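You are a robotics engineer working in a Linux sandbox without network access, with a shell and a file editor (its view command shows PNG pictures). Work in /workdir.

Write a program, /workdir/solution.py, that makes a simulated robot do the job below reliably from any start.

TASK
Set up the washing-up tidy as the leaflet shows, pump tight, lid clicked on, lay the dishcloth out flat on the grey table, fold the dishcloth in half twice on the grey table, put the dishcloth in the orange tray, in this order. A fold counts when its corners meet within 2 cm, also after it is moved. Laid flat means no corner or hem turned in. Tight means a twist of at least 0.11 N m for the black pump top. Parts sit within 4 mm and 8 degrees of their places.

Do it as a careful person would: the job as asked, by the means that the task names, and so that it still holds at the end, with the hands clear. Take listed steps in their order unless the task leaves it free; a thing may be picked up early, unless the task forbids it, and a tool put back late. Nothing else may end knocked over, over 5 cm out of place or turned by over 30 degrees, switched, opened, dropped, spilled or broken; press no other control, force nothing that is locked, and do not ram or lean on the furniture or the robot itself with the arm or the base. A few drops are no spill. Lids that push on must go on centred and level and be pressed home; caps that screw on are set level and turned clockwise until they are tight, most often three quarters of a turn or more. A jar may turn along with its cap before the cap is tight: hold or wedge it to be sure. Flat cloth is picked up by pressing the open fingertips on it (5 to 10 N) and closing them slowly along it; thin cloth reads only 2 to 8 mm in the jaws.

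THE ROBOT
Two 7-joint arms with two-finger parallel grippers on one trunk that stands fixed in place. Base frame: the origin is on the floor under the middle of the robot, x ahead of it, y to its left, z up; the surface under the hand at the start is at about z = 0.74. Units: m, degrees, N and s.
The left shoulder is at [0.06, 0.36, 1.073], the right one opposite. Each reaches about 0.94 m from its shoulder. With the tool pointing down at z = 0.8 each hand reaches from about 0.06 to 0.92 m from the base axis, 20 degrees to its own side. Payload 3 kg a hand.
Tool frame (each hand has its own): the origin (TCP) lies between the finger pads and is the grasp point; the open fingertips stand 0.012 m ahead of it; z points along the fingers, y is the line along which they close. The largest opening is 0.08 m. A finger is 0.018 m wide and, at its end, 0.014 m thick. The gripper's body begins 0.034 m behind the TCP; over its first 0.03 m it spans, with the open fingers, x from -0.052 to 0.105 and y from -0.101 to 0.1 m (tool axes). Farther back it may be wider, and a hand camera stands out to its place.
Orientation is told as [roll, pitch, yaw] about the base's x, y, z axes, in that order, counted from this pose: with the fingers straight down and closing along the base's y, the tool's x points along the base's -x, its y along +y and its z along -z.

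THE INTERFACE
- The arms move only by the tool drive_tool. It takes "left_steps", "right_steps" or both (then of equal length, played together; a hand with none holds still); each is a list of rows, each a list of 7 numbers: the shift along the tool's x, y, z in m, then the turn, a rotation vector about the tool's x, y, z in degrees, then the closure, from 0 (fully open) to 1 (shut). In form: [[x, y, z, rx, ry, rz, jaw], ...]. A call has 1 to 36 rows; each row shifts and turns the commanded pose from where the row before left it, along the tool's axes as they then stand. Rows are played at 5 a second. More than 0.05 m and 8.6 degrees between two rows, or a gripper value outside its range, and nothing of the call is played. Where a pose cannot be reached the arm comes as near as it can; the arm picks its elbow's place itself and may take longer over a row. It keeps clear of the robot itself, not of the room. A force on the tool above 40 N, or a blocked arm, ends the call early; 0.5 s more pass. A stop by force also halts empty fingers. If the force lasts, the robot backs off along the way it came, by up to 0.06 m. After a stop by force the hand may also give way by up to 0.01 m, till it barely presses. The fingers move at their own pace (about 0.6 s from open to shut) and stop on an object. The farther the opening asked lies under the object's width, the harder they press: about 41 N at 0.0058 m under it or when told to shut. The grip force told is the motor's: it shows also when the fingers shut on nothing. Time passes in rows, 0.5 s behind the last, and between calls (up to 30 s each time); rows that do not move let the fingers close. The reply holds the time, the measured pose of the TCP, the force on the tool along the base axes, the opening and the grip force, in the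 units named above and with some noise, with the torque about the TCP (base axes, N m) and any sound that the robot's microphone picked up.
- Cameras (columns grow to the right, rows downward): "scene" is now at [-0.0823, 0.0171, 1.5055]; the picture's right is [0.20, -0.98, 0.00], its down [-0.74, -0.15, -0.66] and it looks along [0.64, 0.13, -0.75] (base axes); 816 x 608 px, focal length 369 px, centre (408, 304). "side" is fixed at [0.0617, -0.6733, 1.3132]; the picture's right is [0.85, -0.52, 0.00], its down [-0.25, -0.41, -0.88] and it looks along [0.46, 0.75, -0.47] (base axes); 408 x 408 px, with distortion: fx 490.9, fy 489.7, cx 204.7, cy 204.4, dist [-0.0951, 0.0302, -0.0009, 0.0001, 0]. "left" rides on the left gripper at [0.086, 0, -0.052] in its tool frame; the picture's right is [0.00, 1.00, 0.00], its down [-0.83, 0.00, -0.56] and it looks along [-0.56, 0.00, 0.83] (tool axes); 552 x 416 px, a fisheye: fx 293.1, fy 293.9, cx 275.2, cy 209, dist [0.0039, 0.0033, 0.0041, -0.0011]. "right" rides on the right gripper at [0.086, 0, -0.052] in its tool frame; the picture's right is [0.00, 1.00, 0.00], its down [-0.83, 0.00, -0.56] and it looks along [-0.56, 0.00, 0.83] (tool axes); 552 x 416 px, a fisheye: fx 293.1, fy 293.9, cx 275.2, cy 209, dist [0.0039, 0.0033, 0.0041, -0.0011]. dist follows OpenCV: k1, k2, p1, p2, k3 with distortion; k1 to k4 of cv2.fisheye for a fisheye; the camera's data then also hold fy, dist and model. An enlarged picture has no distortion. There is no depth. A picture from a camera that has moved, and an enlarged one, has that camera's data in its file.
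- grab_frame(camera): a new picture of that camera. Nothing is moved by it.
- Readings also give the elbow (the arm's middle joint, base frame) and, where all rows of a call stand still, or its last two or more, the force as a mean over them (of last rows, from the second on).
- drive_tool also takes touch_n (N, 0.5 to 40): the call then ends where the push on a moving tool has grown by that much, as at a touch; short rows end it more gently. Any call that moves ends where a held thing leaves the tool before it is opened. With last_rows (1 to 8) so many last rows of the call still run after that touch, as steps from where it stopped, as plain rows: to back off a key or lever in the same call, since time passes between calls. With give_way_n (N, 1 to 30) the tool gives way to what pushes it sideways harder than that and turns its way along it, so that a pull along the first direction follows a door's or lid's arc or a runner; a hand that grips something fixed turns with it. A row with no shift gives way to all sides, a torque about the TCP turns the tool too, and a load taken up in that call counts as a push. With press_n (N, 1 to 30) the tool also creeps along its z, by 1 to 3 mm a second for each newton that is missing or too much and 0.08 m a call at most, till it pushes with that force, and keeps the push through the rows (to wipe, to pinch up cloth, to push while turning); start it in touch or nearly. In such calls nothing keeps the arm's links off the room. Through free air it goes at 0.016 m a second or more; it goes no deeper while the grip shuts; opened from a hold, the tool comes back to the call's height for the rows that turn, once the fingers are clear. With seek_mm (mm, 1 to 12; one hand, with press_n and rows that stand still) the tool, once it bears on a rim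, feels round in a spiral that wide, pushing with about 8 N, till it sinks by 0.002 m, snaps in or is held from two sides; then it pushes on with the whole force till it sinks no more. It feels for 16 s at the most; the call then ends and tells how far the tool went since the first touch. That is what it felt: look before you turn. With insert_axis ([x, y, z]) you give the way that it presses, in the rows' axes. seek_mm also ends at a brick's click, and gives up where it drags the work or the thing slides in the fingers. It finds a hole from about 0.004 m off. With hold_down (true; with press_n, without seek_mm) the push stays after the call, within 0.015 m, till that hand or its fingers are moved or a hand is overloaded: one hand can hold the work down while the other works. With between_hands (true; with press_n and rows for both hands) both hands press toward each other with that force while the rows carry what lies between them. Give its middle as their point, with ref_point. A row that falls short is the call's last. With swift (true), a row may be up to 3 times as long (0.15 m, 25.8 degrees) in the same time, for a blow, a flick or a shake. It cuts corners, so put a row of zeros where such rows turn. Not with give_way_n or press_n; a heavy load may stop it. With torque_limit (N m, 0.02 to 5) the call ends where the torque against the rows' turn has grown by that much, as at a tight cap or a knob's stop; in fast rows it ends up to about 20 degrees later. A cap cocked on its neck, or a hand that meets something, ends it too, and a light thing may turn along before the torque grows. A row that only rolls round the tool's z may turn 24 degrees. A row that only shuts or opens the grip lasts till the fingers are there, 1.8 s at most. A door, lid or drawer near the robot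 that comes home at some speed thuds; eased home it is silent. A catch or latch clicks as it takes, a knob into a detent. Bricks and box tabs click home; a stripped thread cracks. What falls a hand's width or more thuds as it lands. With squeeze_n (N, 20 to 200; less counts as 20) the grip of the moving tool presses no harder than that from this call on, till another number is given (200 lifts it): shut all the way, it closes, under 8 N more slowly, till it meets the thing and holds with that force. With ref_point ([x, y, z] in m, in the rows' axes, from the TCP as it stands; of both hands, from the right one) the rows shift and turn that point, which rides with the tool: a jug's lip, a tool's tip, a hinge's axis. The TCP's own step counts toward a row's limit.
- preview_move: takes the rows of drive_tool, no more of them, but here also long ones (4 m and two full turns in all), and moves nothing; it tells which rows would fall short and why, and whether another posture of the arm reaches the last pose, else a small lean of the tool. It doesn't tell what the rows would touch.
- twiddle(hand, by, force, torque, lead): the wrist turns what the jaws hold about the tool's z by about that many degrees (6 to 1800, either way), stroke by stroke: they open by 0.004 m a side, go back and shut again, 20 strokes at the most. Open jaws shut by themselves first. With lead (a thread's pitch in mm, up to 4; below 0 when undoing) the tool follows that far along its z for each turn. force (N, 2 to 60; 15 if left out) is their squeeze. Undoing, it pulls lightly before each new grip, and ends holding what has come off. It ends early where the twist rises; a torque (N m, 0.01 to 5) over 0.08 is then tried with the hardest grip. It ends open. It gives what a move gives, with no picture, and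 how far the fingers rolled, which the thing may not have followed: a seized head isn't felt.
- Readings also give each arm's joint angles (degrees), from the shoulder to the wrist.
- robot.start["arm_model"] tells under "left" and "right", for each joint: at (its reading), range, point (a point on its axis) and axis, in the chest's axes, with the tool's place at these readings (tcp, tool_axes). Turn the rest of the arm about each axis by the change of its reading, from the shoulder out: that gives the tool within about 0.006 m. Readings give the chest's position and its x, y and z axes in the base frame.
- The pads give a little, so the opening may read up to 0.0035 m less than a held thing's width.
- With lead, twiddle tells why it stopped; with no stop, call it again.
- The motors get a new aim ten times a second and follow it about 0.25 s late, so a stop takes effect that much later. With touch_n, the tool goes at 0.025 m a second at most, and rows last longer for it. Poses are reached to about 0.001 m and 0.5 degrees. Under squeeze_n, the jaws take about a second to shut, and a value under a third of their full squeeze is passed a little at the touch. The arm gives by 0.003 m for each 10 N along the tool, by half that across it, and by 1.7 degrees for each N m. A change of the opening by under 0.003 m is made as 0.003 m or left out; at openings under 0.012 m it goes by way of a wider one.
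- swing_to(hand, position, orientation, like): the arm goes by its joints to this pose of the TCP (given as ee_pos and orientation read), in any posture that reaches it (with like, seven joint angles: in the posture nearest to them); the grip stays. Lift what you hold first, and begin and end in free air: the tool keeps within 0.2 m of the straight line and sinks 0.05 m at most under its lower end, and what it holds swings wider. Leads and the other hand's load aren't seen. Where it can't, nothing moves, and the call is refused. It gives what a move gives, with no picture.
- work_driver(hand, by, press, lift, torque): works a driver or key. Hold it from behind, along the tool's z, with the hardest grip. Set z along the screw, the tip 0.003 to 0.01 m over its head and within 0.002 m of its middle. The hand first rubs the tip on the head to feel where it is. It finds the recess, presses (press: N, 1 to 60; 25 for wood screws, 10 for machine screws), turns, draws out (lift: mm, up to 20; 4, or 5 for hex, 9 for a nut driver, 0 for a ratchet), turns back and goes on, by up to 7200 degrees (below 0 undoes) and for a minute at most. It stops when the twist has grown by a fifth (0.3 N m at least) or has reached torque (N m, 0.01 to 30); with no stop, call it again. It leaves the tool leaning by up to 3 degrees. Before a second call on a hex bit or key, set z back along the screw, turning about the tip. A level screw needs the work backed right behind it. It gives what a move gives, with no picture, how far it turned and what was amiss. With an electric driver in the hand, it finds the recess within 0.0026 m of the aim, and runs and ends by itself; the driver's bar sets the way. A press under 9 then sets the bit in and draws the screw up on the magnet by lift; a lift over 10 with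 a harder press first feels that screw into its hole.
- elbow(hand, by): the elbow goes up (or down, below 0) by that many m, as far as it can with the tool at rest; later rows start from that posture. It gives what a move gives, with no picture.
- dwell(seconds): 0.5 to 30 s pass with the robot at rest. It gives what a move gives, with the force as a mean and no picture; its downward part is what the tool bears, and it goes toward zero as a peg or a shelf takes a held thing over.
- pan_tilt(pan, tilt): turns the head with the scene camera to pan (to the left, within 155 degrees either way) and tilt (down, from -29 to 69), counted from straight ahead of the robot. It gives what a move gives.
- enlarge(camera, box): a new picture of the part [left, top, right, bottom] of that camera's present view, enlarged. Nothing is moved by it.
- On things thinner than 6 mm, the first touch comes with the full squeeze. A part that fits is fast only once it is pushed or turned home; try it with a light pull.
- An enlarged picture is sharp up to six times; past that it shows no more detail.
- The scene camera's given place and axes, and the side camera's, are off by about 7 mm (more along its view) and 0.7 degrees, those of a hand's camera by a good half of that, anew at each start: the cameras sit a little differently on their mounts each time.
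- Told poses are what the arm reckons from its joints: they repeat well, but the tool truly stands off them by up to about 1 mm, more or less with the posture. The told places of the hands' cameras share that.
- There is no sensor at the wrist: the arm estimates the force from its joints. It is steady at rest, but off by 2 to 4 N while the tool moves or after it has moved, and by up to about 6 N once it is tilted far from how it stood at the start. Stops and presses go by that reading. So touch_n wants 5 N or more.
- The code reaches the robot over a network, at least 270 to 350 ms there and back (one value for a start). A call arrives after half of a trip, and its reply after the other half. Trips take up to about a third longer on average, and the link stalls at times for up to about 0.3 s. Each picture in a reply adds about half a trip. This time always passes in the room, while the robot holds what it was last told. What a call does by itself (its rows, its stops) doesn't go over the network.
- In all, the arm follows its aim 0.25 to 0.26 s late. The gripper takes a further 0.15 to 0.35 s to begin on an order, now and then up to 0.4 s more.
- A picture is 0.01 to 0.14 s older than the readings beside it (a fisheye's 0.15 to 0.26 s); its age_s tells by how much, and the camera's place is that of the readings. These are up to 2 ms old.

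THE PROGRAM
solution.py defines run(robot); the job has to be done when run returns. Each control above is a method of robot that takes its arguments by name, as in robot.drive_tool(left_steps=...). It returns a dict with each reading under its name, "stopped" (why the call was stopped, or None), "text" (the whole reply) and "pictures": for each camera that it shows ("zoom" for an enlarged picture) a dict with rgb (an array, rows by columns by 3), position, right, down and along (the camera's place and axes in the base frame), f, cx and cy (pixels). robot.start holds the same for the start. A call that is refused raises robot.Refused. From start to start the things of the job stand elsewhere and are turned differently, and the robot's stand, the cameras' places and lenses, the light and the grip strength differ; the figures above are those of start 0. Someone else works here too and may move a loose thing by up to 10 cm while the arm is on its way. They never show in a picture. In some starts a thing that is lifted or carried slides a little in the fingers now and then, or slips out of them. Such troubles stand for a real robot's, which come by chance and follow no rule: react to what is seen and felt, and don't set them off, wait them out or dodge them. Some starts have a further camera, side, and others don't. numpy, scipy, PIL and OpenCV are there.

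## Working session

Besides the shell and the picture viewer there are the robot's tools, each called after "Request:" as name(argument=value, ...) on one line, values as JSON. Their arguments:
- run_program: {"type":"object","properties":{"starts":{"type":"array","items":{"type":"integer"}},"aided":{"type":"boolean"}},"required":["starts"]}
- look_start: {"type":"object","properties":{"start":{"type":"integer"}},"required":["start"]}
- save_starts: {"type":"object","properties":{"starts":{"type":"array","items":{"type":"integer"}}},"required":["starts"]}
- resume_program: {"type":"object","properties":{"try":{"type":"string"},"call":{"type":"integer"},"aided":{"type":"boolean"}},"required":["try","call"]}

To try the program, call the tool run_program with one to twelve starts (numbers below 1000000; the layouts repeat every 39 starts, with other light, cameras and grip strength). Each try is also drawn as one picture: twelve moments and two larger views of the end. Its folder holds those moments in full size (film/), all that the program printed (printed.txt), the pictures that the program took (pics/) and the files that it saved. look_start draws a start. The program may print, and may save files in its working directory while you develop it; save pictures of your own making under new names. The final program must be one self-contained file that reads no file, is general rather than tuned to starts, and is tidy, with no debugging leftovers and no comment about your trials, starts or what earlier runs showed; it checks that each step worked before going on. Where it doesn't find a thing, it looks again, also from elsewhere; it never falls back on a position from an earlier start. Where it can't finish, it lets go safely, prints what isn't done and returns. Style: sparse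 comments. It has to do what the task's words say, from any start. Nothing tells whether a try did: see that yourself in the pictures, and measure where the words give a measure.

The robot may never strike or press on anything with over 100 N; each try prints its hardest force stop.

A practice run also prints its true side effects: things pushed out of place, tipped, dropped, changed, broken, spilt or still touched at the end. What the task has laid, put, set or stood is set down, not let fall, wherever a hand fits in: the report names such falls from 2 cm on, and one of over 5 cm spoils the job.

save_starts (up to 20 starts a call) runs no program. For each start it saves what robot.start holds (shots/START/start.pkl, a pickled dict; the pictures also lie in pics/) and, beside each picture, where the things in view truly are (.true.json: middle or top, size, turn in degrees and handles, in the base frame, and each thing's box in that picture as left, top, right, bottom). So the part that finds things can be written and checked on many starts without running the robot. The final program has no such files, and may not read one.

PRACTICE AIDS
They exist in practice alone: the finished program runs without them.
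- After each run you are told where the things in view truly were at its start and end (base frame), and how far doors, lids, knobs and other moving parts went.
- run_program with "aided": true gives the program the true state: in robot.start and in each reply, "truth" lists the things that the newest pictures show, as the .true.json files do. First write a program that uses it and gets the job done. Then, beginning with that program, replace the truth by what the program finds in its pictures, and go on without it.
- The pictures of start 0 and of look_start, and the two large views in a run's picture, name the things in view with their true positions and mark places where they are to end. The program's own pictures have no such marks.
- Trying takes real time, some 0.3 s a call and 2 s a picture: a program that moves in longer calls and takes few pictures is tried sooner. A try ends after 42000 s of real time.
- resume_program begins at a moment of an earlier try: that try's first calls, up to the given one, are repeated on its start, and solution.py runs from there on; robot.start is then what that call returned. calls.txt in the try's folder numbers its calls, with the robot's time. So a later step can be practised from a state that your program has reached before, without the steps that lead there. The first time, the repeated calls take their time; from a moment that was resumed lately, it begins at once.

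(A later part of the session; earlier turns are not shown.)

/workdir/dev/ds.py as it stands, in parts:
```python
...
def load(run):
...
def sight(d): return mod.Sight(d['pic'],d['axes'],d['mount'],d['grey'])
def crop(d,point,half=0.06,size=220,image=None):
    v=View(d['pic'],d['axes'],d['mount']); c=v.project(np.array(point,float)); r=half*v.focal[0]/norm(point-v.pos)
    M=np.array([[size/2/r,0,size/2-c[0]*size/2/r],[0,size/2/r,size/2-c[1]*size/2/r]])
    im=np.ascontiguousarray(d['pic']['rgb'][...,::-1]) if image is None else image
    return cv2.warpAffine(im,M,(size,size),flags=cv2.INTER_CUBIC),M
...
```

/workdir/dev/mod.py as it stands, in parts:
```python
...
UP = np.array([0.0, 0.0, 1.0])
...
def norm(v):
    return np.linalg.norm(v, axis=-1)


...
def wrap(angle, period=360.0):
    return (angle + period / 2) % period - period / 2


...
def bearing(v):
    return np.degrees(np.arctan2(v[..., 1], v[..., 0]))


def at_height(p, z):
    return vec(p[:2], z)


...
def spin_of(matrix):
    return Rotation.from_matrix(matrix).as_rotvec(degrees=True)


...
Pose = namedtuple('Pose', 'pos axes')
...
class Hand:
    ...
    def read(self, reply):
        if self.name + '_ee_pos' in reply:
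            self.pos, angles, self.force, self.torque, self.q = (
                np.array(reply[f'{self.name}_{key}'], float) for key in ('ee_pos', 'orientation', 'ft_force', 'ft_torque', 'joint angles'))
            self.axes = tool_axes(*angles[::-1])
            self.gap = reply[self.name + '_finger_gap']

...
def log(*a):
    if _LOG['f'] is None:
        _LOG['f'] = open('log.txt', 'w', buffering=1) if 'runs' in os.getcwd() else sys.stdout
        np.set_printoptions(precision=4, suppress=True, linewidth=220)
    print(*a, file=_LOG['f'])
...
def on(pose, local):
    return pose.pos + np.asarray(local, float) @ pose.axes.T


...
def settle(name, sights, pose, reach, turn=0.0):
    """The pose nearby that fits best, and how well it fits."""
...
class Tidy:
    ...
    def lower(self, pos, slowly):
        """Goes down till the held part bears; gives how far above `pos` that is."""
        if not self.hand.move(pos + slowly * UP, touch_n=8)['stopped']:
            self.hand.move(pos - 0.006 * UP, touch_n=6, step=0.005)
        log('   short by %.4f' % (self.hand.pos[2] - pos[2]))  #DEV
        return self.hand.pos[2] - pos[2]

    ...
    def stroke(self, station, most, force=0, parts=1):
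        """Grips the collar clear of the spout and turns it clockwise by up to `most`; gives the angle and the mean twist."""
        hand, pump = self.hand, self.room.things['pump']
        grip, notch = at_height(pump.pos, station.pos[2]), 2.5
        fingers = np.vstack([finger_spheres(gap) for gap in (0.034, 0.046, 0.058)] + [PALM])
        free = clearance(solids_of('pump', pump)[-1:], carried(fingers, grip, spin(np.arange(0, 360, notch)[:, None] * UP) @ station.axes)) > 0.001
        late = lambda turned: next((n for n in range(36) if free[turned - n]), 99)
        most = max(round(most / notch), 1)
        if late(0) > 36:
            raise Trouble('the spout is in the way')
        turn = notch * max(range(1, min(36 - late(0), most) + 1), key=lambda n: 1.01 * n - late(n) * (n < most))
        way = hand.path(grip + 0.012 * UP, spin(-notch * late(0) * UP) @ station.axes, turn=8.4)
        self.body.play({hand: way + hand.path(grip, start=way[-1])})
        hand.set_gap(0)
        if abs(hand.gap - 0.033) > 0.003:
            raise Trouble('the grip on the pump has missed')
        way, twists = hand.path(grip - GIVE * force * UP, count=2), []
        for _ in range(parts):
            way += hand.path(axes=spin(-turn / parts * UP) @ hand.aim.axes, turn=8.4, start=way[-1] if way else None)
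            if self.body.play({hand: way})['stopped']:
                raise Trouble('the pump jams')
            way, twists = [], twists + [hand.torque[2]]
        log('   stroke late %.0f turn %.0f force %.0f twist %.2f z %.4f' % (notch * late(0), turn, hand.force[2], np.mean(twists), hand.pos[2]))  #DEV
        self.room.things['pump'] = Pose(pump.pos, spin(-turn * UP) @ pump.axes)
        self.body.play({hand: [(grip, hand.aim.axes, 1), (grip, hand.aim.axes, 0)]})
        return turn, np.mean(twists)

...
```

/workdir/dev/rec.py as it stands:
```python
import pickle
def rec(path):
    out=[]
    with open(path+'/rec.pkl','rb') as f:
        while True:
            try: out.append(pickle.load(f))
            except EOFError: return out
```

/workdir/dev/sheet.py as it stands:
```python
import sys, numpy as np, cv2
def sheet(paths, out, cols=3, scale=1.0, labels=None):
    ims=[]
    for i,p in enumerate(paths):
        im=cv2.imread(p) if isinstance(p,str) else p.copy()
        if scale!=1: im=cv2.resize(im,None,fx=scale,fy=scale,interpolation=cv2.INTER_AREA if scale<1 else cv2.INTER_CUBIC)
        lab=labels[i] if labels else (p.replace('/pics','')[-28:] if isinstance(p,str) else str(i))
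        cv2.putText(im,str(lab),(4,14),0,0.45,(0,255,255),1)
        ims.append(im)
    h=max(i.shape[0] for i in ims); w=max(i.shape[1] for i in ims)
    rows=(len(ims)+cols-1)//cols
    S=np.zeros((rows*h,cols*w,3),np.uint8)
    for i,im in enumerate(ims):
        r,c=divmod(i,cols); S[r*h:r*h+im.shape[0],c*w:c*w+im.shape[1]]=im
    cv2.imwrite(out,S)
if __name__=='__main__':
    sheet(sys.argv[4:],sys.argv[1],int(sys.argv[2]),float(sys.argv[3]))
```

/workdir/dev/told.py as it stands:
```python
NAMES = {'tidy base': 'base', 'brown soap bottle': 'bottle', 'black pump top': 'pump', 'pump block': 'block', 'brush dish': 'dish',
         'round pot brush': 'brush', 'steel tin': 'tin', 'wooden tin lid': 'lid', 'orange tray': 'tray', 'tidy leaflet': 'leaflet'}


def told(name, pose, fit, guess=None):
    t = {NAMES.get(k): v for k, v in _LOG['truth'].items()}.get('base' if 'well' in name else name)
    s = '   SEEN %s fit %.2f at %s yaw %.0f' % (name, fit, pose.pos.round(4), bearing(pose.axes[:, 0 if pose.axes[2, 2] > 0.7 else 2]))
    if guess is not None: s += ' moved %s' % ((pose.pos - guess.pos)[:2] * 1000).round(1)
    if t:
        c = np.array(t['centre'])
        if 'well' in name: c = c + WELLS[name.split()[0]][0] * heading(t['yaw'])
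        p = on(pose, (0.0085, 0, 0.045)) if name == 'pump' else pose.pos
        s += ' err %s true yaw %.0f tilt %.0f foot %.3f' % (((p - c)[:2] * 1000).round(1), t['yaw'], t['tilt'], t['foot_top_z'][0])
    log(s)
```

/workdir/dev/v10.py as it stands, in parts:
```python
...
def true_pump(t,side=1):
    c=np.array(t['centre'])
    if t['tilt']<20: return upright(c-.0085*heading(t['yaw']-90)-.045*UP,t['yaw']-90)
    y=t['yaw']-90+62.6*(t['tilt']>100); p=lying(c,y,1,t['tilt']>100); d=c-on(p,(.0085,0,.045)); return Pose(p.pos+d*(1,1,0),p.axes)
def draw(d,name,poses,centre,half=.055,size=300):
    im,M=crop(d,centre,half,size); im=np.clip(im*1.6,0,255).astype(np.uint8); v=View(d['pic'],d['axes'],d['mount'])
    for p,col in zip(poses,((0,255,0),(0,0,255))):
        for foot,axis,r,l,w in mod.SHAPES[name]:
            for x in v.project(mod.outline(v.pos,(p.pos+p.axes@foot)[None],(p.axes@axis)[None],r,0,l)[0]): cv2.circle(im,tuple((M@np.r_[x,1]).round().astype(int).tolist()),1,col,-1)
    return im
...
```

```bash
cd /workdir; for s in 48 49 50 51 52 55; do echo "=== $s"; grep -E "PLAN relay|TROUBLE|FAILED|short by|twist|spout|REFUSED|snap" runs/027_start$s/log.txt | sed -e 's/.*heard.*snap.*/SNAP/' -e 's/stroke late/L/' -e 's/short by/sb/' -e 's/  */ /g' | cut -c1-90 | tr '\n' ';' | cut -c1-2600; echo; done
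```

```text
=== 48
 sb -0.0005;PLAN relay 0.04 [0.491 0.1088 0.7721] 2.8; sb 0.0003; sb 0.0094; sb 0.0014; L 0 turn 90 force 9 twist -0.05 z 0.8519; L 0 turn 90 force 5 twist 0.00 z 0.8502; L 0 turn 90 force 7 twist 0.18 z 0.8510; L 0 turn 90 force 5 twist 0.09 z 0.8508; L 0 turn 90 force 7 twist -0.05 z 0.8513; L 0 turn 90 force 14 twist 0.13 z 0.8509; L 0 turn 90 force 14 twist 0.05 z 0.8514; L 0 turn 45 force 21 twist 0.04 z 0.8521; L 0 turn 45 force 4 twist 0.01 z 0.8526; twist 0.03; L 0 turn 45 force 21 twist 0.19 z 0.8519; L 0 turn 45 force 1 twist -0.03 z 0.8521; twist 0.22; spout off -3; sb -0.0001; sb 0.0241; sb 0.0002; sb 0.0002; sb 0.0004;SNAP;

=== 49
 sb -0.0003; sb 0.0084; sb 0.0008;TROUBLE the grip on the pump has missed; L 0 turn 90 force 8 twist -0.02 z 0.8508; L 0 turn 90 force 7 twist -0.01 z 0.8508; L 0 turn 90 force 9 twist -0.01 z 0.8519; L 0 turn 90 force 7 twist -0.02 z 0.8511; L 0 turn 90 force 8 twist -0.02 z 0.8512; L 0 turn 90 force 14 twist 0.21 z 0.8503; L 0 turn 90 force 16 twist 0.16 z 0.8505; L 0 turn 45 force 20 twist 0.06 z 0.8500; L 0 turn 45 force 2 twist -0.07 z 0.8518; twist 0.12; spout off 66; L 0 turn 65 force 1 twist 0.08 z 0.8525; spout off -8; L 0 turn 90 force 3 twist 0.01 z 0.8531; L 0 turn 90 force 1 twist -0.03 z 0.8528; L 0 turn 90 force 1 twist 0.15 z 0.8530; L 0 turn 82 force 1 twist -0.03 z 0.8531; spout off 5; sb -0.0002; sb 0.0240; sb 0.0002; sb 0.0001; sb 0.0006;SNAP;

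=== 50
 sb 0.0001; sb 0.0072; sb 0.0001; L 0 turn 90 force 6 twist -0.13 z 0.8504; L 0 turn 90 force 6 twist -0.07 z 0.8497; L 0 turn 90 force 8 twist -0.09 z 0.8505; L 0 turn 90 force 6 twist -0.20 z 0.8505; L 0 turn 90 force 6 twist -0.10 z 0.8509; L 0 turn 90 force 19 twist 0.11 z 0.8507; L 0 turn 90 force 16 twist 0.09 z 0.8513; L 0 turn 45 force 26 twist 0.11 z 0.8512; L 0 turn 45 force -0 twist -0.07 z 0.8516; twist 0.18; spout off 67; L 0 turn 68 force -1 twist -0.03 z 0.8518; spout off -6; sb 0.0001; sb 0.0000; sb -0.0005; sb 0.0019;SNAP;

=== 51
 sb -0.0001;PLAN relay 0.04 [0.5301 0.0495 0.7738] 2.6; sb -0.0005; sb 0.0017; L 0 turn 90 force 6 twist 0.06 z 0.8502; L 0 turn 90 force 7 twist 0.06 z 0.8513; L 0 turn 90 force 8 twist 0.04 z 0.8522; L 0 turn 90 force 7 twist 0.22 z 0.8515; L 0 turn 90 force 6 twist 0.05 z 0.8471; L 0 turn 90 force 12 twist 0.10 z 0.8475; L 0 turn 90 force 18 twist 0.16 z 0.8501; L 0 turn 45 force 18 twist 0.17 z 0.8485; L 0 turn 45 force 5 twist 0.12 z 0.8525; twist 0.04; L 0 turn 45 force 22 twist 0.16 z 0.8488; L 0 turn 45 force 0 twist 0.14 z 0.8486; twist 0.02; L 0 turn 45 force 22 twist 0.19 z 0.8482; L 0 turn 45 force 1 twist 0.13 z 0.8485; twist 0.06; spout off 122;TROUBLE the grip on the pump has missed; L 0 turn 90 force 9 twist 0.06 z 0.8511; L 0 turn 90 force 8 twist 0.21 z 0.8520; L 0 turn 90 force 10 twist 0.03 z 0.8517; L 0 turn 90 force 7 twist 0.10 z 0.8516; L 0 turn 90 force 4 twist 0.22 z 0.8507; L 0 turn 90 force 14 twist 0.22 z 0.8521; L 0 turn 90 force 15 twist 0.23 z 0.8519; L 0 turn 45 force 16 twist 0.19 z 0.8517; L 0 turn 45 force 3 twist 0.13 z 0.8526; twist 0.05; L 0 turn 45 force 20 twist 0.20 z 0.8512; L 0 turn 45 force 3 twist 0.05 z 0.8531; twist 0.15;TROUBLE the pump is not where it was;TROUBLE the pump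 is not where it was;TROUBLE the pump is not where it was;TROUBLE the pump is not where it was;TROUBLE the pump is not where it was;FAILED the pump is not where it was;

=== 52
TROUBLE the bottle is not where it was; sb -0.0003;PLAN relay 0.034 [0.572 0.228 0.761] 3.2; sb -0.0002; sb 0.0095; sb 0.0021; L 0 turn 90 force 2 twist -0.01 z 0.8497;TROUBLE the grip on the pump has missed;TROUBLE the grip on the pump has missed;TROUBLE the grip on the pump has missed;TROUBLE the grip on the pump has missed;TROUBLE the grip on the pump has missed;TROUBLE the grip on the pump has missed;FAILED the grip on the pump has missed;

=== 55
 sb 0.0002;TROUBLE the pump has slipped;PLAN relay 0.04 [0.4722 0.1392 0.7742] 3.3; sb 0.0003; sb 0.0083; sb 0.0004;TROUBLE the grip on the pump has missed; L 0 turn 90 force 6 twist 0.06 z 0.8503; L 0 turn 90 force 4 twist -0.11 z 0.8504; L 0 turn 90 force 5 twist -0.06 z 0.8508; L 0 turn 90 force 6 twist -0.06 z 0.8508; L 0 turn 90 force 6 twist -0.04 z 0.8513; L 0 turn 90 force 12 twist 0.07 z 0.8505; L 0 turn 90 force 15 twist -0.11 z 0.8508; L 0 turn 45 force 18 twist 0.08 z 0.8499; L 0 turn 45 force 0 twist -0.03 z 0.8521; twist 0.11; L 0 turn 45 force 19 twist 0.03 z 0.8500; L 0 turn 45 force 3 twist -0.03 z 0.8529; twist 0.06; L 0 turn 45 force 18 twist -0.06 z 0.8499; L 0 turn 45 force -0 twist -0.10 z 0.8523; twist 0.04; spout off 37; L 0 turn 38 force 2 twist -0.19 z 0.8531; spout off -4; sb -0.0001;TROUBLE the brush has slipped;TROUBLE the brush is not where it was; sb 0.0233; sb 0.0004; sb 0.0003; sb 0.0030;SNAP;
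```

```bash
cd /workdir; for s in 39 47 52 49; do echo "=== $s"; grep -n -B7 "TROUBLE the grip on the pump has missed" runs/027_start$s/log.txt | cut -c1-170 | sed 's/ T\[[^]]*\]//' | head -18; done
```

```text
=== 39
59-  #31 t73.8 drive[2] {'touch_n': 8} L[0.5753,0.3211,0.8423] o[18.0,14.2,-61.1] F[0.2,-1.8,0.2] g0.0599  
60-  #32 t-1.0 grab_ {'camera': 'left'}   
61-   SEEN pump fit 1.33 at [0.6391 0.3573 0.7763] yaw -146 moved [-2.   7.1] err [ 2.3 -0.1] true yaw -64 tilt 90 foot 0.728
62-  #33 t76.2 drive[2]  L[0.5786,0.3179,0.8318] o[17.9,14.1,-51.9] F[-0.5,-1.3,0.0] g0.0599  
63-  #34 t79.5 drive[2] {'touch_n': 8} L[0.5793,0.318,0.7721] o[17.9,14.1,-52.1] F[-0.2,-0.9,-0.7] g0.0599  
64-  #35 t81.5 drive[1]  L[0.5792,0.3183,0.7726] o[17.9,14.0,-52.1] F[-0.6,-0.2,1.9] g0.0435  
65-   gap 0.0435
66:TROUBLE the grip on the pump has missed
--
117-  #70 t159.6 drive[3]  L[0.737,0.322,0.8508] o[0.0,0.2,-109.9] F[-1.6,-0.8,0.5] g0.0799  
118-  #71 t161.5 drive[1]  L[0.737,0.322,0.851] o[0.0,0.2,-109.9] F[-1.4,-1.0,0.4] g0.0327  
119-  #72 t165.0 drive[13]  L[0.737,0.3244,0.8507] o[-0.7,-0.2,160.2] F[-4.1,2.5,8.4] g0.0327  
120-   stroke late 0 turn 90 force 8 twist 0.07 z 0.8507
121-  #73 t167.1 drive[2]  L[0.7368,0.3221,0.8507] o[0.2,0.1,160.1] F[-1.9,-1.6,0.6] g0.0799  
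122-  #74 t170.4 drive[12]  L[0.7371,0.3219,0.8511] o[0.0,-0.1,-110.1] F[-0.6,-2.2,0.2] g0.0799  
123-  #75 t172.5 drive[1]  L[0.7373,0.3226,0.8517] o[0.0,-0.1,-110.2] F[-0.7,-2.0,-0.1] g0.0367  
124:TROUBLE the grip on the pump has missed
--
=== 47
109-  #69 t138.3 drive[3]  L[0.5787,0.433,0.8511] o[0.0,0.0,-100.0] F[0.2,-0.7,2.0] g0.0801  
110-  #70 t140.1 drive[1]  L[0.5787,0.4331,0.8511] o[0.1,0.0,-100.0] F[0.4,-0.5,1.9] g0.0328  
111-  #71 t143.5 drive[13]  L[0.5794,0.4334,0.8505] o[0.0,0.1,169.9] F[-4.6,-2.4,12.2] g0.0328  
112-   stroke late 0 turn 90 force 12 twist 0.10 z 0.8505
113-  #72 t145.3 drive[2]  L[0.5789,0.4335,0.8513] o[0.0,0.1,170.0] F[-1.3,-1.3,3.4] g0.0801  
114-  #73 t148.5 drive[12]  L[0.5793,0.4326,0.8515] o[0.0,0.0,-99.7] F[1.0,-1.9,2.9] g0.0801  
115-  #74 t150.3 drive[1]  L[0.5789,0.4329,0.8519] o[-0.1,0.0,-99.8] F[0.3,-1.7,4.1] g0.0367  
116:TROUBLE the grip on the pump has missed
--
134-  #85 t175.0 swing  L[0.5772,0.4317,0.9213] o[-0.1,-0.1,-99.8] F[0.3,-0.7,2.3] g0.0796  
135-  #86 t176.0 drive[1]  L[0.577,0.4315,0.9213] o[-0.1,-0.1,-99.8] F[0.5,-0.7,2.3] g0.0796  
136-  #87 t-1.0 grab_ {'camera': 'left'}   
137-   SEEN pump fit 0.98 at [0.5769 0.4358 0.786 ] yaw -166 moved [-0.2  4.4] err [-2.3  0.7] true yaw -89 tilt 0 foot 0.785
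138-   SEEN base fit 0.82 at [0.5789 0.3617 0.74  ] yaw -87 moved [-0.6  0.2] err [-2.1 -0.3] true yaw -89 tilt 0 foot 0.740
139-  #88 t178.3 drive[3]  L[0.5767,0.4352,0.8515] o[-0.1,-0.1,-99.8] F[0.3,-1.6,2.4] g0.0796  
140-  #89 t180.0 drive[1]  L[0.5769,0.4355,0.8512] o[-0.1,0.0,-99.8] F[0.3,-1.8,2.4] g0.0371  
141:TROUBLE the grip on the pump has missed
--
=== 52
163-  #101 t233.4 drive[3]  L[0.7127,0.4653,0.8509] o[-0.2,0.1,120.0] F[-1.4,1.9,0.2] g0.0800  
164-  #102 t235.6 drive[1]  L[0.7127,0.4654,0.8507] o[-0.2,0.1,120.0] F[-1.2,1.6,0.3] g0.0326  
165-  #103 t239.0 drive[13]  L[0.7144,0.4639,0.8497] o[-0.3,-0.5,30.0] F[-0.7,-1.1,2.2] g0.0326  
166-   stroke late 0 turn 90 force 2 twist -0.01 z 0.8497
167-  #104 t240.8 drive[2]  L[0.7126,0.465,0.851] o[0.0,-0.1,30.0] F[-0.4,0.7,-1.4] g0.0800  
168-  #105 t244.1 drive[12]  L[0.7128,0.4645,0.8511] o[-0.1,-0.1,119.9] F[-1.3,1.1,-0.5] g0.0800  
169-  #106 t245.9 drive[1]  L[0.713,0.4647,0.8511] o[-0.2,0.0,119.8] F[-0.8,1.3,-0.6] g0.0371  
170:TROUBLE the grip on the pump has missed
--
188-  #117 t271.1 swing  L[0.713,0.4614,0.9211] o[0.1,-0.2,-59.8] F[-3.3,2.0,-0.6] g0.0797  
189-  #118 t272.1 drive[1]  L[0.7127,0.461,0.9211] o[0.1,-0.1,-60.0] F[-3.0,1.7,-0.7] g0.0797  
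190-  #119 t-1.0 grab_ {'camera': 'left'}   
191-   SEEN pump fit 1.35 at [0.7119 0.4595 0.786 ] yaw 44 moved [-0.9 -1.6] err [ 2.  -1.6] true yaw 132 tilt 0 foot 0.785
192-   SEEN base fit 0.82 at [0.7185 0.3933 0.74  ] yaw -86 moved [-0.6  2. ] err [1.5 2.3] true yaw -85 tilt 0 foot 0.740
193-  #120 t274.5 drive[3]  L[0.7126,0.461,0.8514] o[0.2,-0.1,-60.0] F[-2.0,2.2,-1.0] g0.0797  
194-  #121 t276.3 drive[1]  L[0.7127,0.4611,0.8511] o[0.1,-0.1,-60.0] F[-2.8,2.2,-0.6] g0.0368  
195:TROUBLE the grip on the pump has missed
--
=== 49
98-  #62 t129.3 swing  L[0.6807,0.4856,0.9205] o[-0.2,-0.1,130.0] F[-1.4,-0.4,0.6] g0.0801  
99-  #63 t130.4 drive[1]  L[0.6808,0.4859,0.9207] o[-0.2,-0.1,129.9] F[-1.3,-0.4,0.6] g0.0801  
100-  #64 t-1.0 grab_ {'camera': 'left'}   
101-   SEEN pump fit 1.23 at [0.6765 0.487  0.786 ] yaw -123 moved [-4.1  1. ] err [-2.1  1.9] true yaw -35 tilt 0 foot 0.786
102-   SEEN base fit 0.83 at [0.6811 0.4139 0.74  ] yaw -90 moved [-0.  -0.2] err [ 1.1 -0.1] true yaw -90 tilt 0 foot 0.740
103-  #65 t132.7 drive[3]  L[0.6763,0.4869,0.851] o[-0.2,-0.1,129.9] F[-1.0,0.2,2.6] g0.0801  
104-  #66 t134.5 drive[1]  L[0.6765,0.487,0.8514] o[-0.4,-0.1,129.9] F[-0.3,0.4,3.7] g0.0378  
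105:TROUBLE the grip on the pump has missed
```

```bash
cd /workdir/dev; cat > tw2.py <<'E'
import sys,glob,re,numpy as np
np.set_printoptions(precision=2,suppress=True,linewidth=220)
P=[]
for run in sorted(glob.glob('/workdir/runs/%s_start*'%sys.argv[1])):
    L=open(run+'/log.txt').read().split('\n'); S=[]
    for i,l in enumerate(L):
        if 'stroke late' in l and 'turn 45' in l:
            rows=[re.search(r' o\[(.*?)\] F\[(.*?)\] T\[(.*?)\]',x) for x in L[i-6:i]]
            if all(rows): S.append(np.array([[float(v) for g in r.groups() for v in g.split(',')] for r in rows]))
    for a,b in zip(S[::2],S[1::2]):
        d=a-b; P.append((d[:,5].mean(),d[:,8].mean(),int(run[-2:])))
        print(run[-2:],'tilt %.0f dF %.0f dT %.2f'%(np.hypot(*a[0,:2]),d[:,5].mean(),d[:,8].mean()),a[:,8],b[:,8],'Fxy',d[:,3:5].mean(0))
P=np.array(P); print('ratio',P[:,1].sum()/P[:,0].sum(), 'sd',np.std(P[:,1]-P[:,0]*P[:,1].sum()/P[:,0].sum()))
E
python3 tw2.py 027; cat tw.py | head -20; cd ..; for s in 39 40 55 49; do echo == $s; grep -B2 "spout off" runs/027_start$s/log.txt | grep -E "pump|spout" | cut -c1-140; done
```

```text
39 tilt 0 dF 20 dT 0.09 [0.09 0.1  0.28 0.15 0.23 0.2 ] [ 0.16  0.04  0.18 -0.1   0.13  0.13] Fxy [-4.95  1.37]
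39 tilt 0 dF 20 dT 0.14 [0.27 0.18 0.21 0.26 0.2  0.39] [ 0.09  0.11 -0.02  0.17  0.17  0.16] Fxy [-1.57 -1.18]
40 tilt 0 dF 22 dT 0.09 [0.17 0.06 0.14 0.09 0.05 0.17] [ 0.2   0.18  0.02  0.06 -0.14 -0.17] Fxy [-4.5   1.73]
40 tilt 0 dF 23 dT 0.10 [0.34 0.07 0.1  0.2  0.11 0.11] [-0.03  0.08  0.11  0.06  0.19 -0.07] Fxy [-5.67  3.4 ]
40 tilt 0 dF 32 dT 0.23 [0.07 0.25 0.2  0.19 0.29 0.3 ] [-0.15  0.06  0.07 -0.01 -0.08  0.04] Fxy [-8.98  1.05]
42 tilt 0 dF 30 dT 0.13 [0.21 0.07 0.28 0.22 0.13 0.19] [ 0.02  0.09  0.04  0.1  -0.04  0.13] Fxy [-5.78 -2.3 ]
43 tilt 0 dF 19 dT 0.21 [ 0.05  0.04 -0.09  0.07 -0.05 -0.1 ] [-0.18 -0.1  -0.23 -0.32 -0.32 -0.19] Fxy [-4.12  0.75]
45 tilt 1 dF 20 dT 0.19 [0.21 0.21 0.13 0.22 0.25 0.19] [ 0.03  0.    0.01 -0.07  0.    0.1 ] Fxy [-3.43  3.17]
48 tilt 1 dF 19 dT 0.03 [ 0.09 -0.02  0.    0.08  0.01  0.05] [ 0.11  0.06  0.1  -0.15 -0.08 -0.01] Fxy [-4.7   3.12]
48 tilt 0 dF 21 dT 0.22 [0.26 0.19 0.26 0.19 0.02 0.22] [ 0.   -0.14 -0.06  0.12  0.03 -0.14] Fxy [-5.4   3.57]
49 tilt 0 dF 18 dT 0.12 [ 0.05  0.08  0.18  0.07 -0.07  0.05] [-0.14 -0.09 -0.05 -0.09 -0.06  0.04] Fxy [-0.82 -0.18]
50 tilt 0 dF 26 dT 0.18 [0.15 0.   0.16 0.08 0.11 0.14] [-0.05 -0.12 -0.08  0.03 -0.09 -0.13] Fxy [-4.45 -0.72]
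51 tilt 15 dF 12 dT 0.05 [0.13 0.14 0.11 0.15 0.25 0.23] [0.26 0.03 0.08 0.18 0.09 0.1 ] Fxy [-2.43  2.27]
51 tilt 15 dF 20 dT 0.02 [0.14 0.08 0.25 0.21 0.17 0.12] [0.13 0.21 0.12 0.19 0.01 0.2 ] Fxy [-2.18  0.82]
51 tilt 16 dF 20 dT 0.06 [0.32 0.24 0.12 0.1  0.27 0.09] [ 0.07  0.23  0.11  0.22  0.2  -0.06] Fxy [-6.08  1.75]
51 tilt 0 dF 16 dT 0.05 [0.05 0.13 0.26 0.2  0.24 0.24] [0.07 0.19 0.23 0.1  0.18 0.03] Fxy [-4.63  0.02]
51 tilt 1 dF 18 dT 0.15 [0.2  0.08 0.3  0.2  0.03 0.38] [ 0.17 -0.03  0.02  0.03  0.02  0.07] Fxy [-4.53  1.57]
55 tilt 0 dF 19 dT 0.11 [ 0.12 -0.01  0.02  0.11  0.16  0.07] [ 0.05 -0.02 -0.01 -0.07 -0.12 -0.04] Fxy [-2.98 -0.05]
55 tilt 0 dF 18 dT 0.06 [-0.04  0.1   0.12 -0.04 -0.01  0.08] [-0.28 -0.07 -0.04  0.02  0.2   0.01] Fxy [-3.08 -1.98]
55 tilt 1 dF 19 dT 0.04 [ 0.05 -0.11 -0.07  0.08 -0.15 -0.14] [-0.06 -0.17 -0.09 -0.06 -0.08 -0.14] Fxy [ 2.   -1.93]
ratio 0.005502585649644474 sd 0.05701193395488618
import sys; sys.path.insert(0,'/workdir/dev')
from rec import rec
import numpy as np
for d in sys.argv[2:]:
    print(d); rel=0; last=None; blk=None; yaw=None
    for i,(c,a,r) in enumerate(rec('runs/'+d)):
        if c=='grab_frame': continue
        T={t['name']:t for t in r.get('truth',[])}
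        k=T.get('pump block')
        if k and k['centre']!=blk and (blk is None or np.abs(np.subtract(k['centre'],blk)).max()>0.003): blk=k['centre']; print('   block',i+1,c,blk,r['left_ee_pos'])
        p=T.get('black pump top'); b=T.get('brown soap bottle')
        if i+1<int(sys.argv[1]) or not p or not b: continue
        now=p['yaw']-b['yaw']
        if last is not None: rel+=(now-last+180)%360-180
        last=now
        turned=yaw is not None and abs(r['left_orientation'][2]-yaw)>3; yaw=r['left_orientation'][2]
        if (turned or r['stopped'] or c=='twiddle') and (r['left_finger_gap']<0.05 or c=='twiddle'): print(i+1,c[:3],'z%.4f yaw%4.0f Fz%5.1f Tz%5.2f g%.3f'%(r['left_ee_pos'][2],r['left_orientation'][2],r['left_ft_force'][2],r['left_ft_torque'][2],r['left_finger_gap']),'| rel %4d z%.3f t%d bot y%4d'%(rel,p['centre'][2],p['tilt'],b['yaw']),(r['stopped'] or '')[16:100],r.get('heard',''))
== 39
   SEEN pump fit 1.00 at [0.7432 0.3239 0.786 ] yaw -107 moved [5.9 0.4] err [-0.3 -2.2] true yaw -17 tilt 0 foot 0.782
   spout off -107
   SEEN pump fit 1.11 at [0.7434 0.3265 0.786 ] yaw -7 moved [0.2 2.6] err [-0.2  1.4] true yaw 90 tilt 0 foot 0.782
   spout off -9
   SEEN pump fit 1.18 at [0.7489 0.3285 0.786 ] yaw 19 moved [5.7 4.6] err [-0.  -0.7] true yaw 108 tilt 0 foot 0.782
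   spout off 18
== 40
   SEEN pump fit 0.71 at [0.6257 0.4007 0.786 ] yaw 124 moved [ 1.7 -2.3] err [ 2.9 -4.2] true yaw 157 tilt 0 foot 0.782
   spout off -69
   SEEN pump fit 1.00 at [0.6172 0.4067 0.786 ] yaw 143 moved [-6.8  3.7] err [1.5 3.8] true yaw -137 tilt 0 foot 0.782
   spout off -50
   SEEN pump fit 1.05 at [0.6201 0.4127 0.786 ] yaw -169 moved [2.8 6. ] err [1.7 3. ] true yaw -86 tilt 0 foot 0.782
   spout off -1
== 55
   SEEN pump fit 1.02 at [0.7213 0.4137 0.786 ] yaw -125 moved [4.1 2.1] err [0.4 3.7] true yaw -44 tilt 0 foot 0.782
   spout off 37
   SEEN pump fit 1.04 at [0.7246 0.4134 0.786 ] yaw -166 moved [ 3.3 -0.2] err [2.3 2.4] true yaw -81 tilt 0 foot 0.782
   spout off -4
== 49
   SEEN pump fit 1.18 at [0.6744 0.4844 0.786 ] yaw -113 moved [-1.8 -1.7] err [ 0.1 -0.5] true yaw -27 tilt 0 foot 0.782
   spout off 66
   SEEN pump fit 1.17 at [0.6799 0.483  0.786 ] yaw 174 moved [ 3.7 -3.1] err [ 4.5 -2. ] true yaw -92 tilt 0 foot 0.782
   spout off -8
   SEEN pump fit 1.25 at [0.6852 0.4822 0.786 ] yaw -175 moved [ 5.3 -0.8] err [ 4.7 -0.5] true yaw -84 tilt 0 foot 0.782
   spout off 5
```

```bash
cd /workdir; grep -n "spout off 122" runs/027_start51/log.txt; grep -n "TROUBLE" runs/027_start51/log.txt | head -3; awk '/TROUBLE the pump is not where it was/{exit} {print}' runs/027_start51/log.txt | tail -42 | cut -c1-170
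```

```text
231:   spout off 122
234:TROUBLE the grip on the pump has missed
337:TROUBLE the pump is not where it was
359:TROUBLE the pump is not where it was
  #209 t456.9 drive[1]  L[0.8643,0.3963,0.8519] o[0.2,-0.4,-54.9] F[-4.4,-2.7,19.0] T[0.34,0.01,0.13] g0.0329  
  #210 t458.1 drive[1]  L[0.8641,0.3961,0.8518] o[0.5,-0.2,-62.2] F[-1.5,-0.9,16.5] T[0.06,0.12,0.26] g0.0329  
  #211 t459.2 drive[1]  L[0.8642,0.3963,0.8518] o[0.3,-0.2,-69.6] F[-5.6,-0.1,17.2] T[-0.11,0.13,0.2] g0.0329  
  #212 t460.3 drive[1]  L[0.8644,0.3962,0.8518] o[0.2,-0.2,-77.0] F[-4.2,-0.5,17.6] T[0.16,0.31,0.24] g0.0329  
  #213 t461.3 drive[1]  L[0.8641,0.3962,0.8517] o[0.4,-0.2,-84.6] F[-2.1,0.9,16.2] T[0.12,0.15,0.24] g0.0329  
   stroke late 0 turn 45 force 16 twist 0.19 z 0.8517
  #214 t463.2 drive[2]  L[0.8625,0.3956,0.8517] o[0.1,-0.2,-84.8] F[-0.8,-1.2,-1.1] T[0.02,-0.16,0.07] g0.0801  
  #215 t465.5 drive[7]  L[0.8623,0.3951,0.8531] o[-0.1,-0.2,-40.0] F[0.2,-1.1,1.6] T[0.12,-0.1,0.13] g0.0801  
  #216 t467.7 drive[1]  L[0.8622,0.3952,0.8527] o[-0.2,-0.2,-40.1] F[0.7,-1.3,1.3] T[0.12,-0.02,0.13] g0.0325  
  #217 t469.2 drive[3]  L[0.8624,0.3958,0.8525] o[-0.1,-0.1,-47.6] F[1.7,0.2,1.2] T[0.01,0.0,0.07] g0.0325  
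  #218 t470.2 drive[1]  L[0.8622,0.3948,0.8526] o[-0.2,-0.1,-55.2] F[0.8,-0.5,2.5] T[0.05,0.12,0.19] g0.0325  
  #219 t471.3 drive[1]  L[0.8626,0.395,0.8525] o[-0.3,-0.1,-62.4] F[2.0,-0.6,2.4] T[0.09,0.18,0.23] g0.0325  
  #220 t472.4 drive[1]  L[0.8627,0.3948,0.8527] o[0.0,-0.2,-70.0] F[1.6,-1.0,0.5] T[0.21,0.09,0.1] g0.0325  
  #221 t473.5 drive[1]  L[0.8621,0.3951,0.8527] o[-0.1,-0.3,-77.6] F[0.3,-1.4,2.0] T[0.2,-0.17,0.18] g0.0325  
  #222 t474.6 drive[1]  L[0.8625,0.3949,0.8526] o[-0.3,-0.2,-85.0] F[-0.4,-1.7,2.6] T[0.26,-0.07,0.03] g0.0325  
   stroke late 0 turn 45 force 3 twist 0.13 z 0.8526
  #223 t476.5 drive[2]  L[0.8624,0.3957,0.8515] o[-0.2,-0.2,-85.0] F[1.2,-0.2,1.6] T[0.3,-0.12,0.1] g0.0801  
   twist 0.05
  #224 t478.8 drive[7]  L[0.8626,0.3953,0.8526] o[0.0,-0.3,-39.9] F[0.8,-0.5,0.6] T[0.07,0.1,0.12] g0.0801  
  #225 t481.1 drive[1]  L[0.8623,0.3952,0.852] o[-0.1,-0.2,-40.0] F[0.7,-0.5,0.4] T[0.07,0.05,0.15] g0.0329  
  #226 t482.6 drive[3]  L[0.8644,0.3957,0.8514] o[0.4,-0.4,-47.3] F[-3.6,-0.8,20.9] T[0.03,-0.01,0.2] g0.0329  
  #227 t483.7 drive[1]  L[0.8642,0.3957,0.8513] o[0.4,-0.5,-54.7] F[-2.4,-0.8,19.6] T[-0.2,0.33,0.08] g0.0329  
  #228 t484.8 drive[1]  L[0.8642,0.3955,0.8511] o[0.7,-0.1,-62.1] F[-3.8,-1.4,21.4] T[0.14,0.12,0.3] g0.0329  
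  #229 t486.1 drive[1]  L[0.8644,0.3955,0.8513] o[0.4,-0.1,-69.8] F[-3.3,0.4,18.4] T[-0.15,0.44,0.2] g0.0329  
  #230 t487.2 drive[1]  L[0.864,0.3954,0.8512] o[0.4,-0.2,-77.2] F[-3.5,-0.6,20.5] T[0.05,-0.08,0.03] g0.0329  
  #231 t488.3 drive[1]  L[0.8643,0.396,0.8512] o[0.3,-0.3,-84.5] F[-3.2,-0.9,19.6] T[0.04,0.04,0.38] g0.0329  
   stroke late 0 turn 45 force 20 twist 0.20 z 0.8512
  #232 t490.6 drive[2]  L[0.8627,0.3961,0.8524] o[0.1,0.0,-85.2] F[0.6,-0.9,0.6] T[0.24,-0.13,0.19] g0.0794  
  #233 t492.9 drive[7]  L[0.863,0.3956,0.852] o[0.3,0.0,-40.1] F[2.7,-2.2,-0.2] T[0.28,0.18,0.16] g0.0794  
  #234 t495.2 drive[1]  L[0.863,0.3956,0.8517] o[0.3,0.0,-40.1] F[2.9,-2.1,0.3] T[0.42,0.25,0.16] g0.0350  
  #235 t496.8 drive[3]  L[0.8628,0.3949,0.8526] o[0.1,0.1,-47.3] F[1.8,-1.9,0.9] T[0.18,0.06,0.17] g0.0347  
  #236 t497.9 drive[1]  L[0.8633,0.3958,0.8528] o[0.2,-0.1,-55.0] F[2.2,-2.6,1.6] T[0.32,-0.08,-0.03] g0.0347  
  #237 t499.0 drive[1]  L[0.8634,0.3956,0.8529] o[0.1,-0.1,-62.5] F[0.8,-1.9,2.2] T[0.11,-0.21,0.02] g0.0343  
  #238 t500.2 drive[1]  L[0.8635,0.3952,0.8527] o[0.1,-0.2,-70.0] F[1.0,-0.3,2.8] T[-0.12,-0.29,0.03] g0.0343  
  #239 t501.4 drive[1]  L[0.8629,0.395,0.853] o[0.3,-0.2,-77.7] F[0.4,-2.5,3.2] T[-0.06,-0.14,0.02] g0.0343  
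  #240 t502.6 drive[1]  L[0.8631,0.3947,0.8531] o[0.1,0.0,-84.8] F[1.2,-4.3,3.3] T[0.3,0.03,0.07] g0.0343  
   stroke late 0 turn 45 force 3 twist 0.05 z 0.8531
  #241 t504.6 drive[2]  L[0.8629,0.3955,0.8518] o[0.1,0.2,-84.9] F[1.3,-1.7,0.0] T[0.27,-0.04,0.07] g0.0801  
   twist 0.15
  #242 t506.7 drive[6]  L[0.8625,0.3949,0.9223] o[0.0,-0.2,-40.1] F[0.7,-1.9,0.4] T[0.11,0.0,0.15] g0.0801  
  #243 t-1.0 grab_ {'camera': 'left'}   
   SEEN pump fit 0.36 at [0.8691 0.3961 0.786 ] yaw -121 moved [6.5 0.6] err [-7.3 75.8] true yaw 99 tilt 96 foot 0.740
```

```bash
cd /workdir/dev; cat v10.py; cat > v19.py <<'E'
from ds import *
from sheet import sheet
ims=[];L=[]
for run in sorted(glob.glob('/workdir/runs/027_start*')):
    c=0
    for d in load(run):
        t=d['T'].get('pump')
        if not t or 'pump' not in d['fresh'] or t['tilt']>5 or not .775<t['foot_top_z'][0]<.79: continue
        c+=1
        if c in (2,3,4,6) : ims.append(crop(d,np.array(t['centre'])+.035*UP,.05,200)[0]); L.append('%s#%d %s'%(run[-2:],d['n'],'W' if d['wide'] else 'z'))
sheet(ims,'v/a.png',8,1,L)
E
python3 v19.py
```

```text
from ds import *
from sheet import sheet
mod.told=lambda *a:None
def true_pump(t,side=1):
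    c=np.array(t['centre'])
    if t['tilt']<20: return upright(c-.0085*heading(t['yaw']-90)-.045*UP,t['yaw']-90)
    y=t['yaw']-90+62.6*(t['tilt']>100); p=lying(c,y,1,t['tilt']>100); d=c-on(p,(.0085,0,.045)); return Pose(p.pos+d*(1,1,0),p.axes)
def draw(d,name,poses,centre,half=.055,size=300):
    im,M=crop(d,centre,half,size); im=np.clip(im*1.6,0,255).astype(np.uint8); v=View(d['pic'],d['axes'],d['mount'])
    for p,col in zip(poses,((0,255,0),(0,0,255))):
        for foot,axis,r,l,w in mod.SHAPES[name]:
            for x in v.project(mod.outline(v.pos,(p.pos+p.axes@foot)[None],(p.axes@axis)[None],r,0,l)[0]): cv2.circle(im,tuple((M@np.r_[x,1]).round().astype(int).tolist()),1,col,-1)
    return im
if __name__=='__main__':
  ims=[];L=[]
  for s,ns in ((47,(9,11,13,15,17,66)),(52,(5,7,9,45,65)),(42,(38,58)),(49,(5,7,9,21,38)),(40,(38,52,58)),(55,(38,)),(48,(32,64))):
    D={d['n']:d for d in load('/workdir/runs/026_start%d'%s)}
    for n in ns:
        if n not in D: continue
        d=D[n]; t=d['T']['pump']; p0=true_pump(t); S=[sight(d)]
        p,fit=settle('pump',S,p0,.008,20); ims.append(draw(d,'pump',[p0,p],np.array(t['centre']))); L.append('%d#%d %.2f %s %.0f'%(s,n,fit,((on(p,COLLAR*UP)-on(p0,COLLAR*UP))[:2]*1000).round(1),norm(spin_of(p.axes@p0.axes.T))))
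  sheet(ims,'v/a.png',6,1,L)
```

View /workdir/dev/v/a.png

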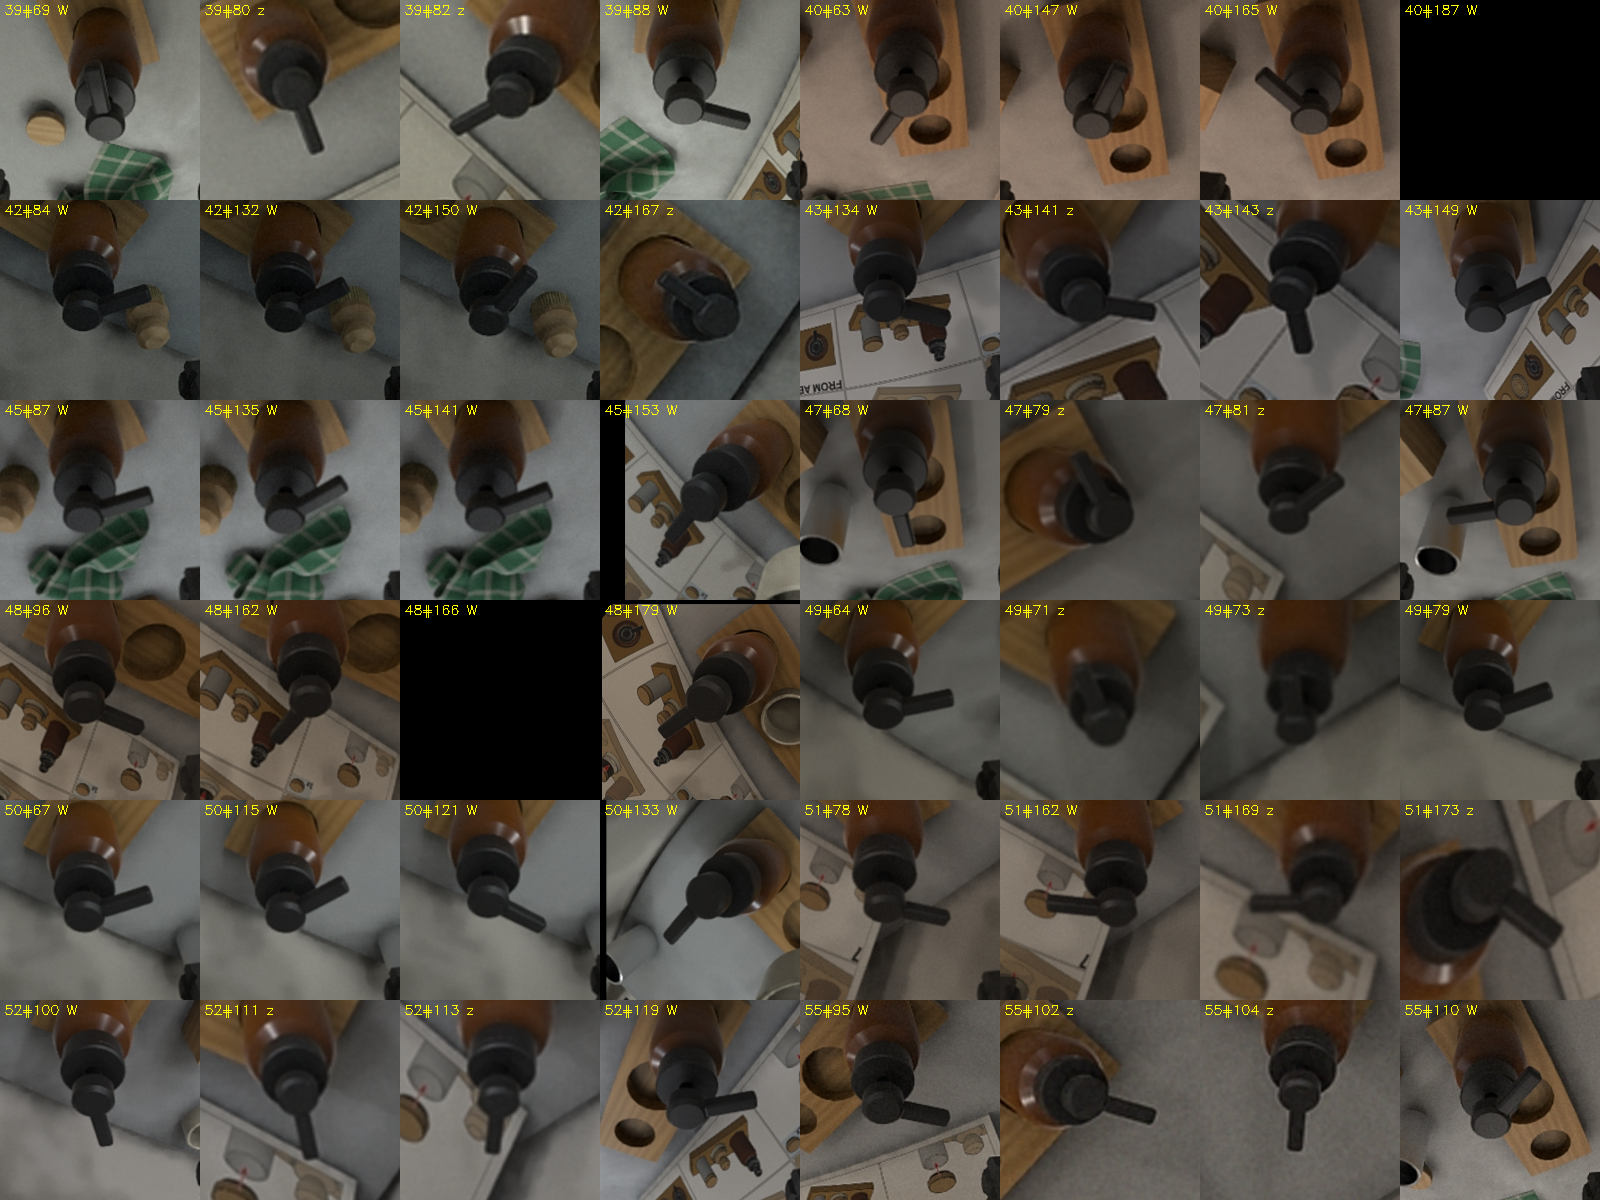

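```bash
cd /workdir/dev; cat > v20.py <<'E'
from v10 import *
R=[];ims=[];L=[]
for run in sorted(glob.glob('/workdir/runs/027_start*')):
    for d in load(run):
        t=d['T'].get('pump')
        if not t or not d['wide'] or 'pump' not in d['fresh'] or t['tilt']>3 or not .775<t['foot_top_z'][0]<.79 or norm((d['pos']-t['centre'])[:2])>.025 or d['axes'][2,2]>-.9: continue
        p0=true_pump(t); p0=Pose(at_height(p0.pos,t['foot_top_z'][0]),p0.axes); S=[sight(d)]
        p,fit=settle('pump',S,p0,.005,40); rel=wrap(bearing(p0.axes[:,0])-bearing(d['axes'][:,0]))
        R.append((abs(rel),spin_of(p.axes@p0.axes.T)[2]*np.sign(rel),*((p.pos-p0.pos)@d['axes']*1000)[:2],fit,int(run[-2:])))
        if len(ims)<12 and d['n']%3==0: ims.append(draw(d,'pump head',[p],on(p0,UP*.075),.04,330)); L.append('%s#%d'%(run[-2:],d['n']))
np.set_printoptions(precision=1,suppress=True); print(np.array(sorted(R))); sheet(ims,'v/a.png',4,1,L)
E
python3 v20.py
```

```text
[[  4.8  -8.3  -1.6  -0.7   1.   49. ]
 [  9.9 -33.1  -3.4   0.6   1.1  39. ]
 [ 23.2 -24.4  -0.7  -0.5   0.9  40. ]
 [ 34.9   1.3  -3.8  -0.    1.   55. ]
 [ 35.3   1.6  -1.1  -0.3   1.2  42. ]
 [ 43.1  -2.3  -2.5  -0.6   1.   40. ]
 [ 54.1  -0.3  -3.1  -0.9   1.1  45. ]
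 [ 56.4  -1.5  -2.5   0.2   1.2  50. ]
 [ 56.9  -1.   -1.7  -0.3   1.3  43. ]
 [ 57.    1.9  -0.8   0.2   1.2  42. ]
 [ 57.2  -1.   -2.3   0.3   1.2  49. ]
 [ 58.9  -0.7  -2.3  -0.4   1.3  43. ]
 [ 64.1   0.5  -2.6  -0.    1.2  45. ]
 [ 65.8  -2.6  -3.    0.5   1.2  49. ]
 [ 67.9  -2.7  -3.6  -0.5   1.2  42. ]
 [ 67.9  -1.7  -4.    0.3   1.3  50. ]
 [ 69.   -1.5  -4.1  -0.5   1.2  45. ]
 [ 74.9  -1.3  -2.9   0.5   1.2  49. ]
 [ 76.8  -1.4  -3.6   0.5   1.3  52. ]
 [ 76.9  -1.8  -3.6   0.5   1.3  52. ]
 [ 77.   -1.4  -3.5   0.6   1.3  52. ]
 [ 77.   -0.6  -3.3   0.6   1.3  52. ]
 [ 78.   -1.9  -3.4   1.1   1.3  52. ]
 [ 80.9  -6.7  -4.2  -0.7   1.3  51. ]
 [ 82.4  -0.6  -3.4   0.6   1.2  39. ]
 [ 83.8   1.3  -1.4  -0.3   1.3  43. ]
 [ 94.1  -1.4  -2.5   0.1   1.   40. ]
 [100.1   2.5  -2.4   0.3   1.2  39. ]
 [100.8  14.6   3.9  -4.1   1.   47. ]
 [101.   13.9   3.8  -3.6   1.   47. ]
 [101.   14.5   2.7  -3.2   1.   47. ]
 [101.1  14.4   4.8  -3.5   1.   47. ]
 [101.2  -0.3  -3.7  -0.9   1.   47. ]
 [104.9  -0.6  -2.8  -1.3   1.3  55. ]
 [107.8  -4.   -3.   -0.5   1.2  43. ]
 [108.   -2.6  -3.4   0.1   1.3  51. ]
 [108.9  -0.3  -4.2   0.    1.2  39. ]
 [109.1   0.2  -2.    0.7   1.1  55. ]
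 [113.1  -0.7  -4.4  -0.2   1.1  39. ]
 [114.1   0.9  -1.6  -0.7   1.2  49. ]
 [119.   -3.1  -5.4  -0.7   1.3  48. ]
 [122.1   0.8  -2.2  -0.2   1.2  49. ]
 [123.3   2.   -0.5   1.5   1.2  50. ]
 [145.9  -1.3  -3.4   1.1   1.   55. ]
 [147.9  -0.   -5.4   0.4   1.2  48. ]
 [151.9  -0.6  -3.7  -0.6   1.   40. ]
 [152.8   1.6  -2.7   0.    1.   39. ]
 [160.    0.9  -2.2  -2.2   1.3  51. ]
 [168.   -0.3  -5.1  -1.8   1.4  52. ]
 [169.   -1.1  -3.9  -1.2   1.   47. ]]
```

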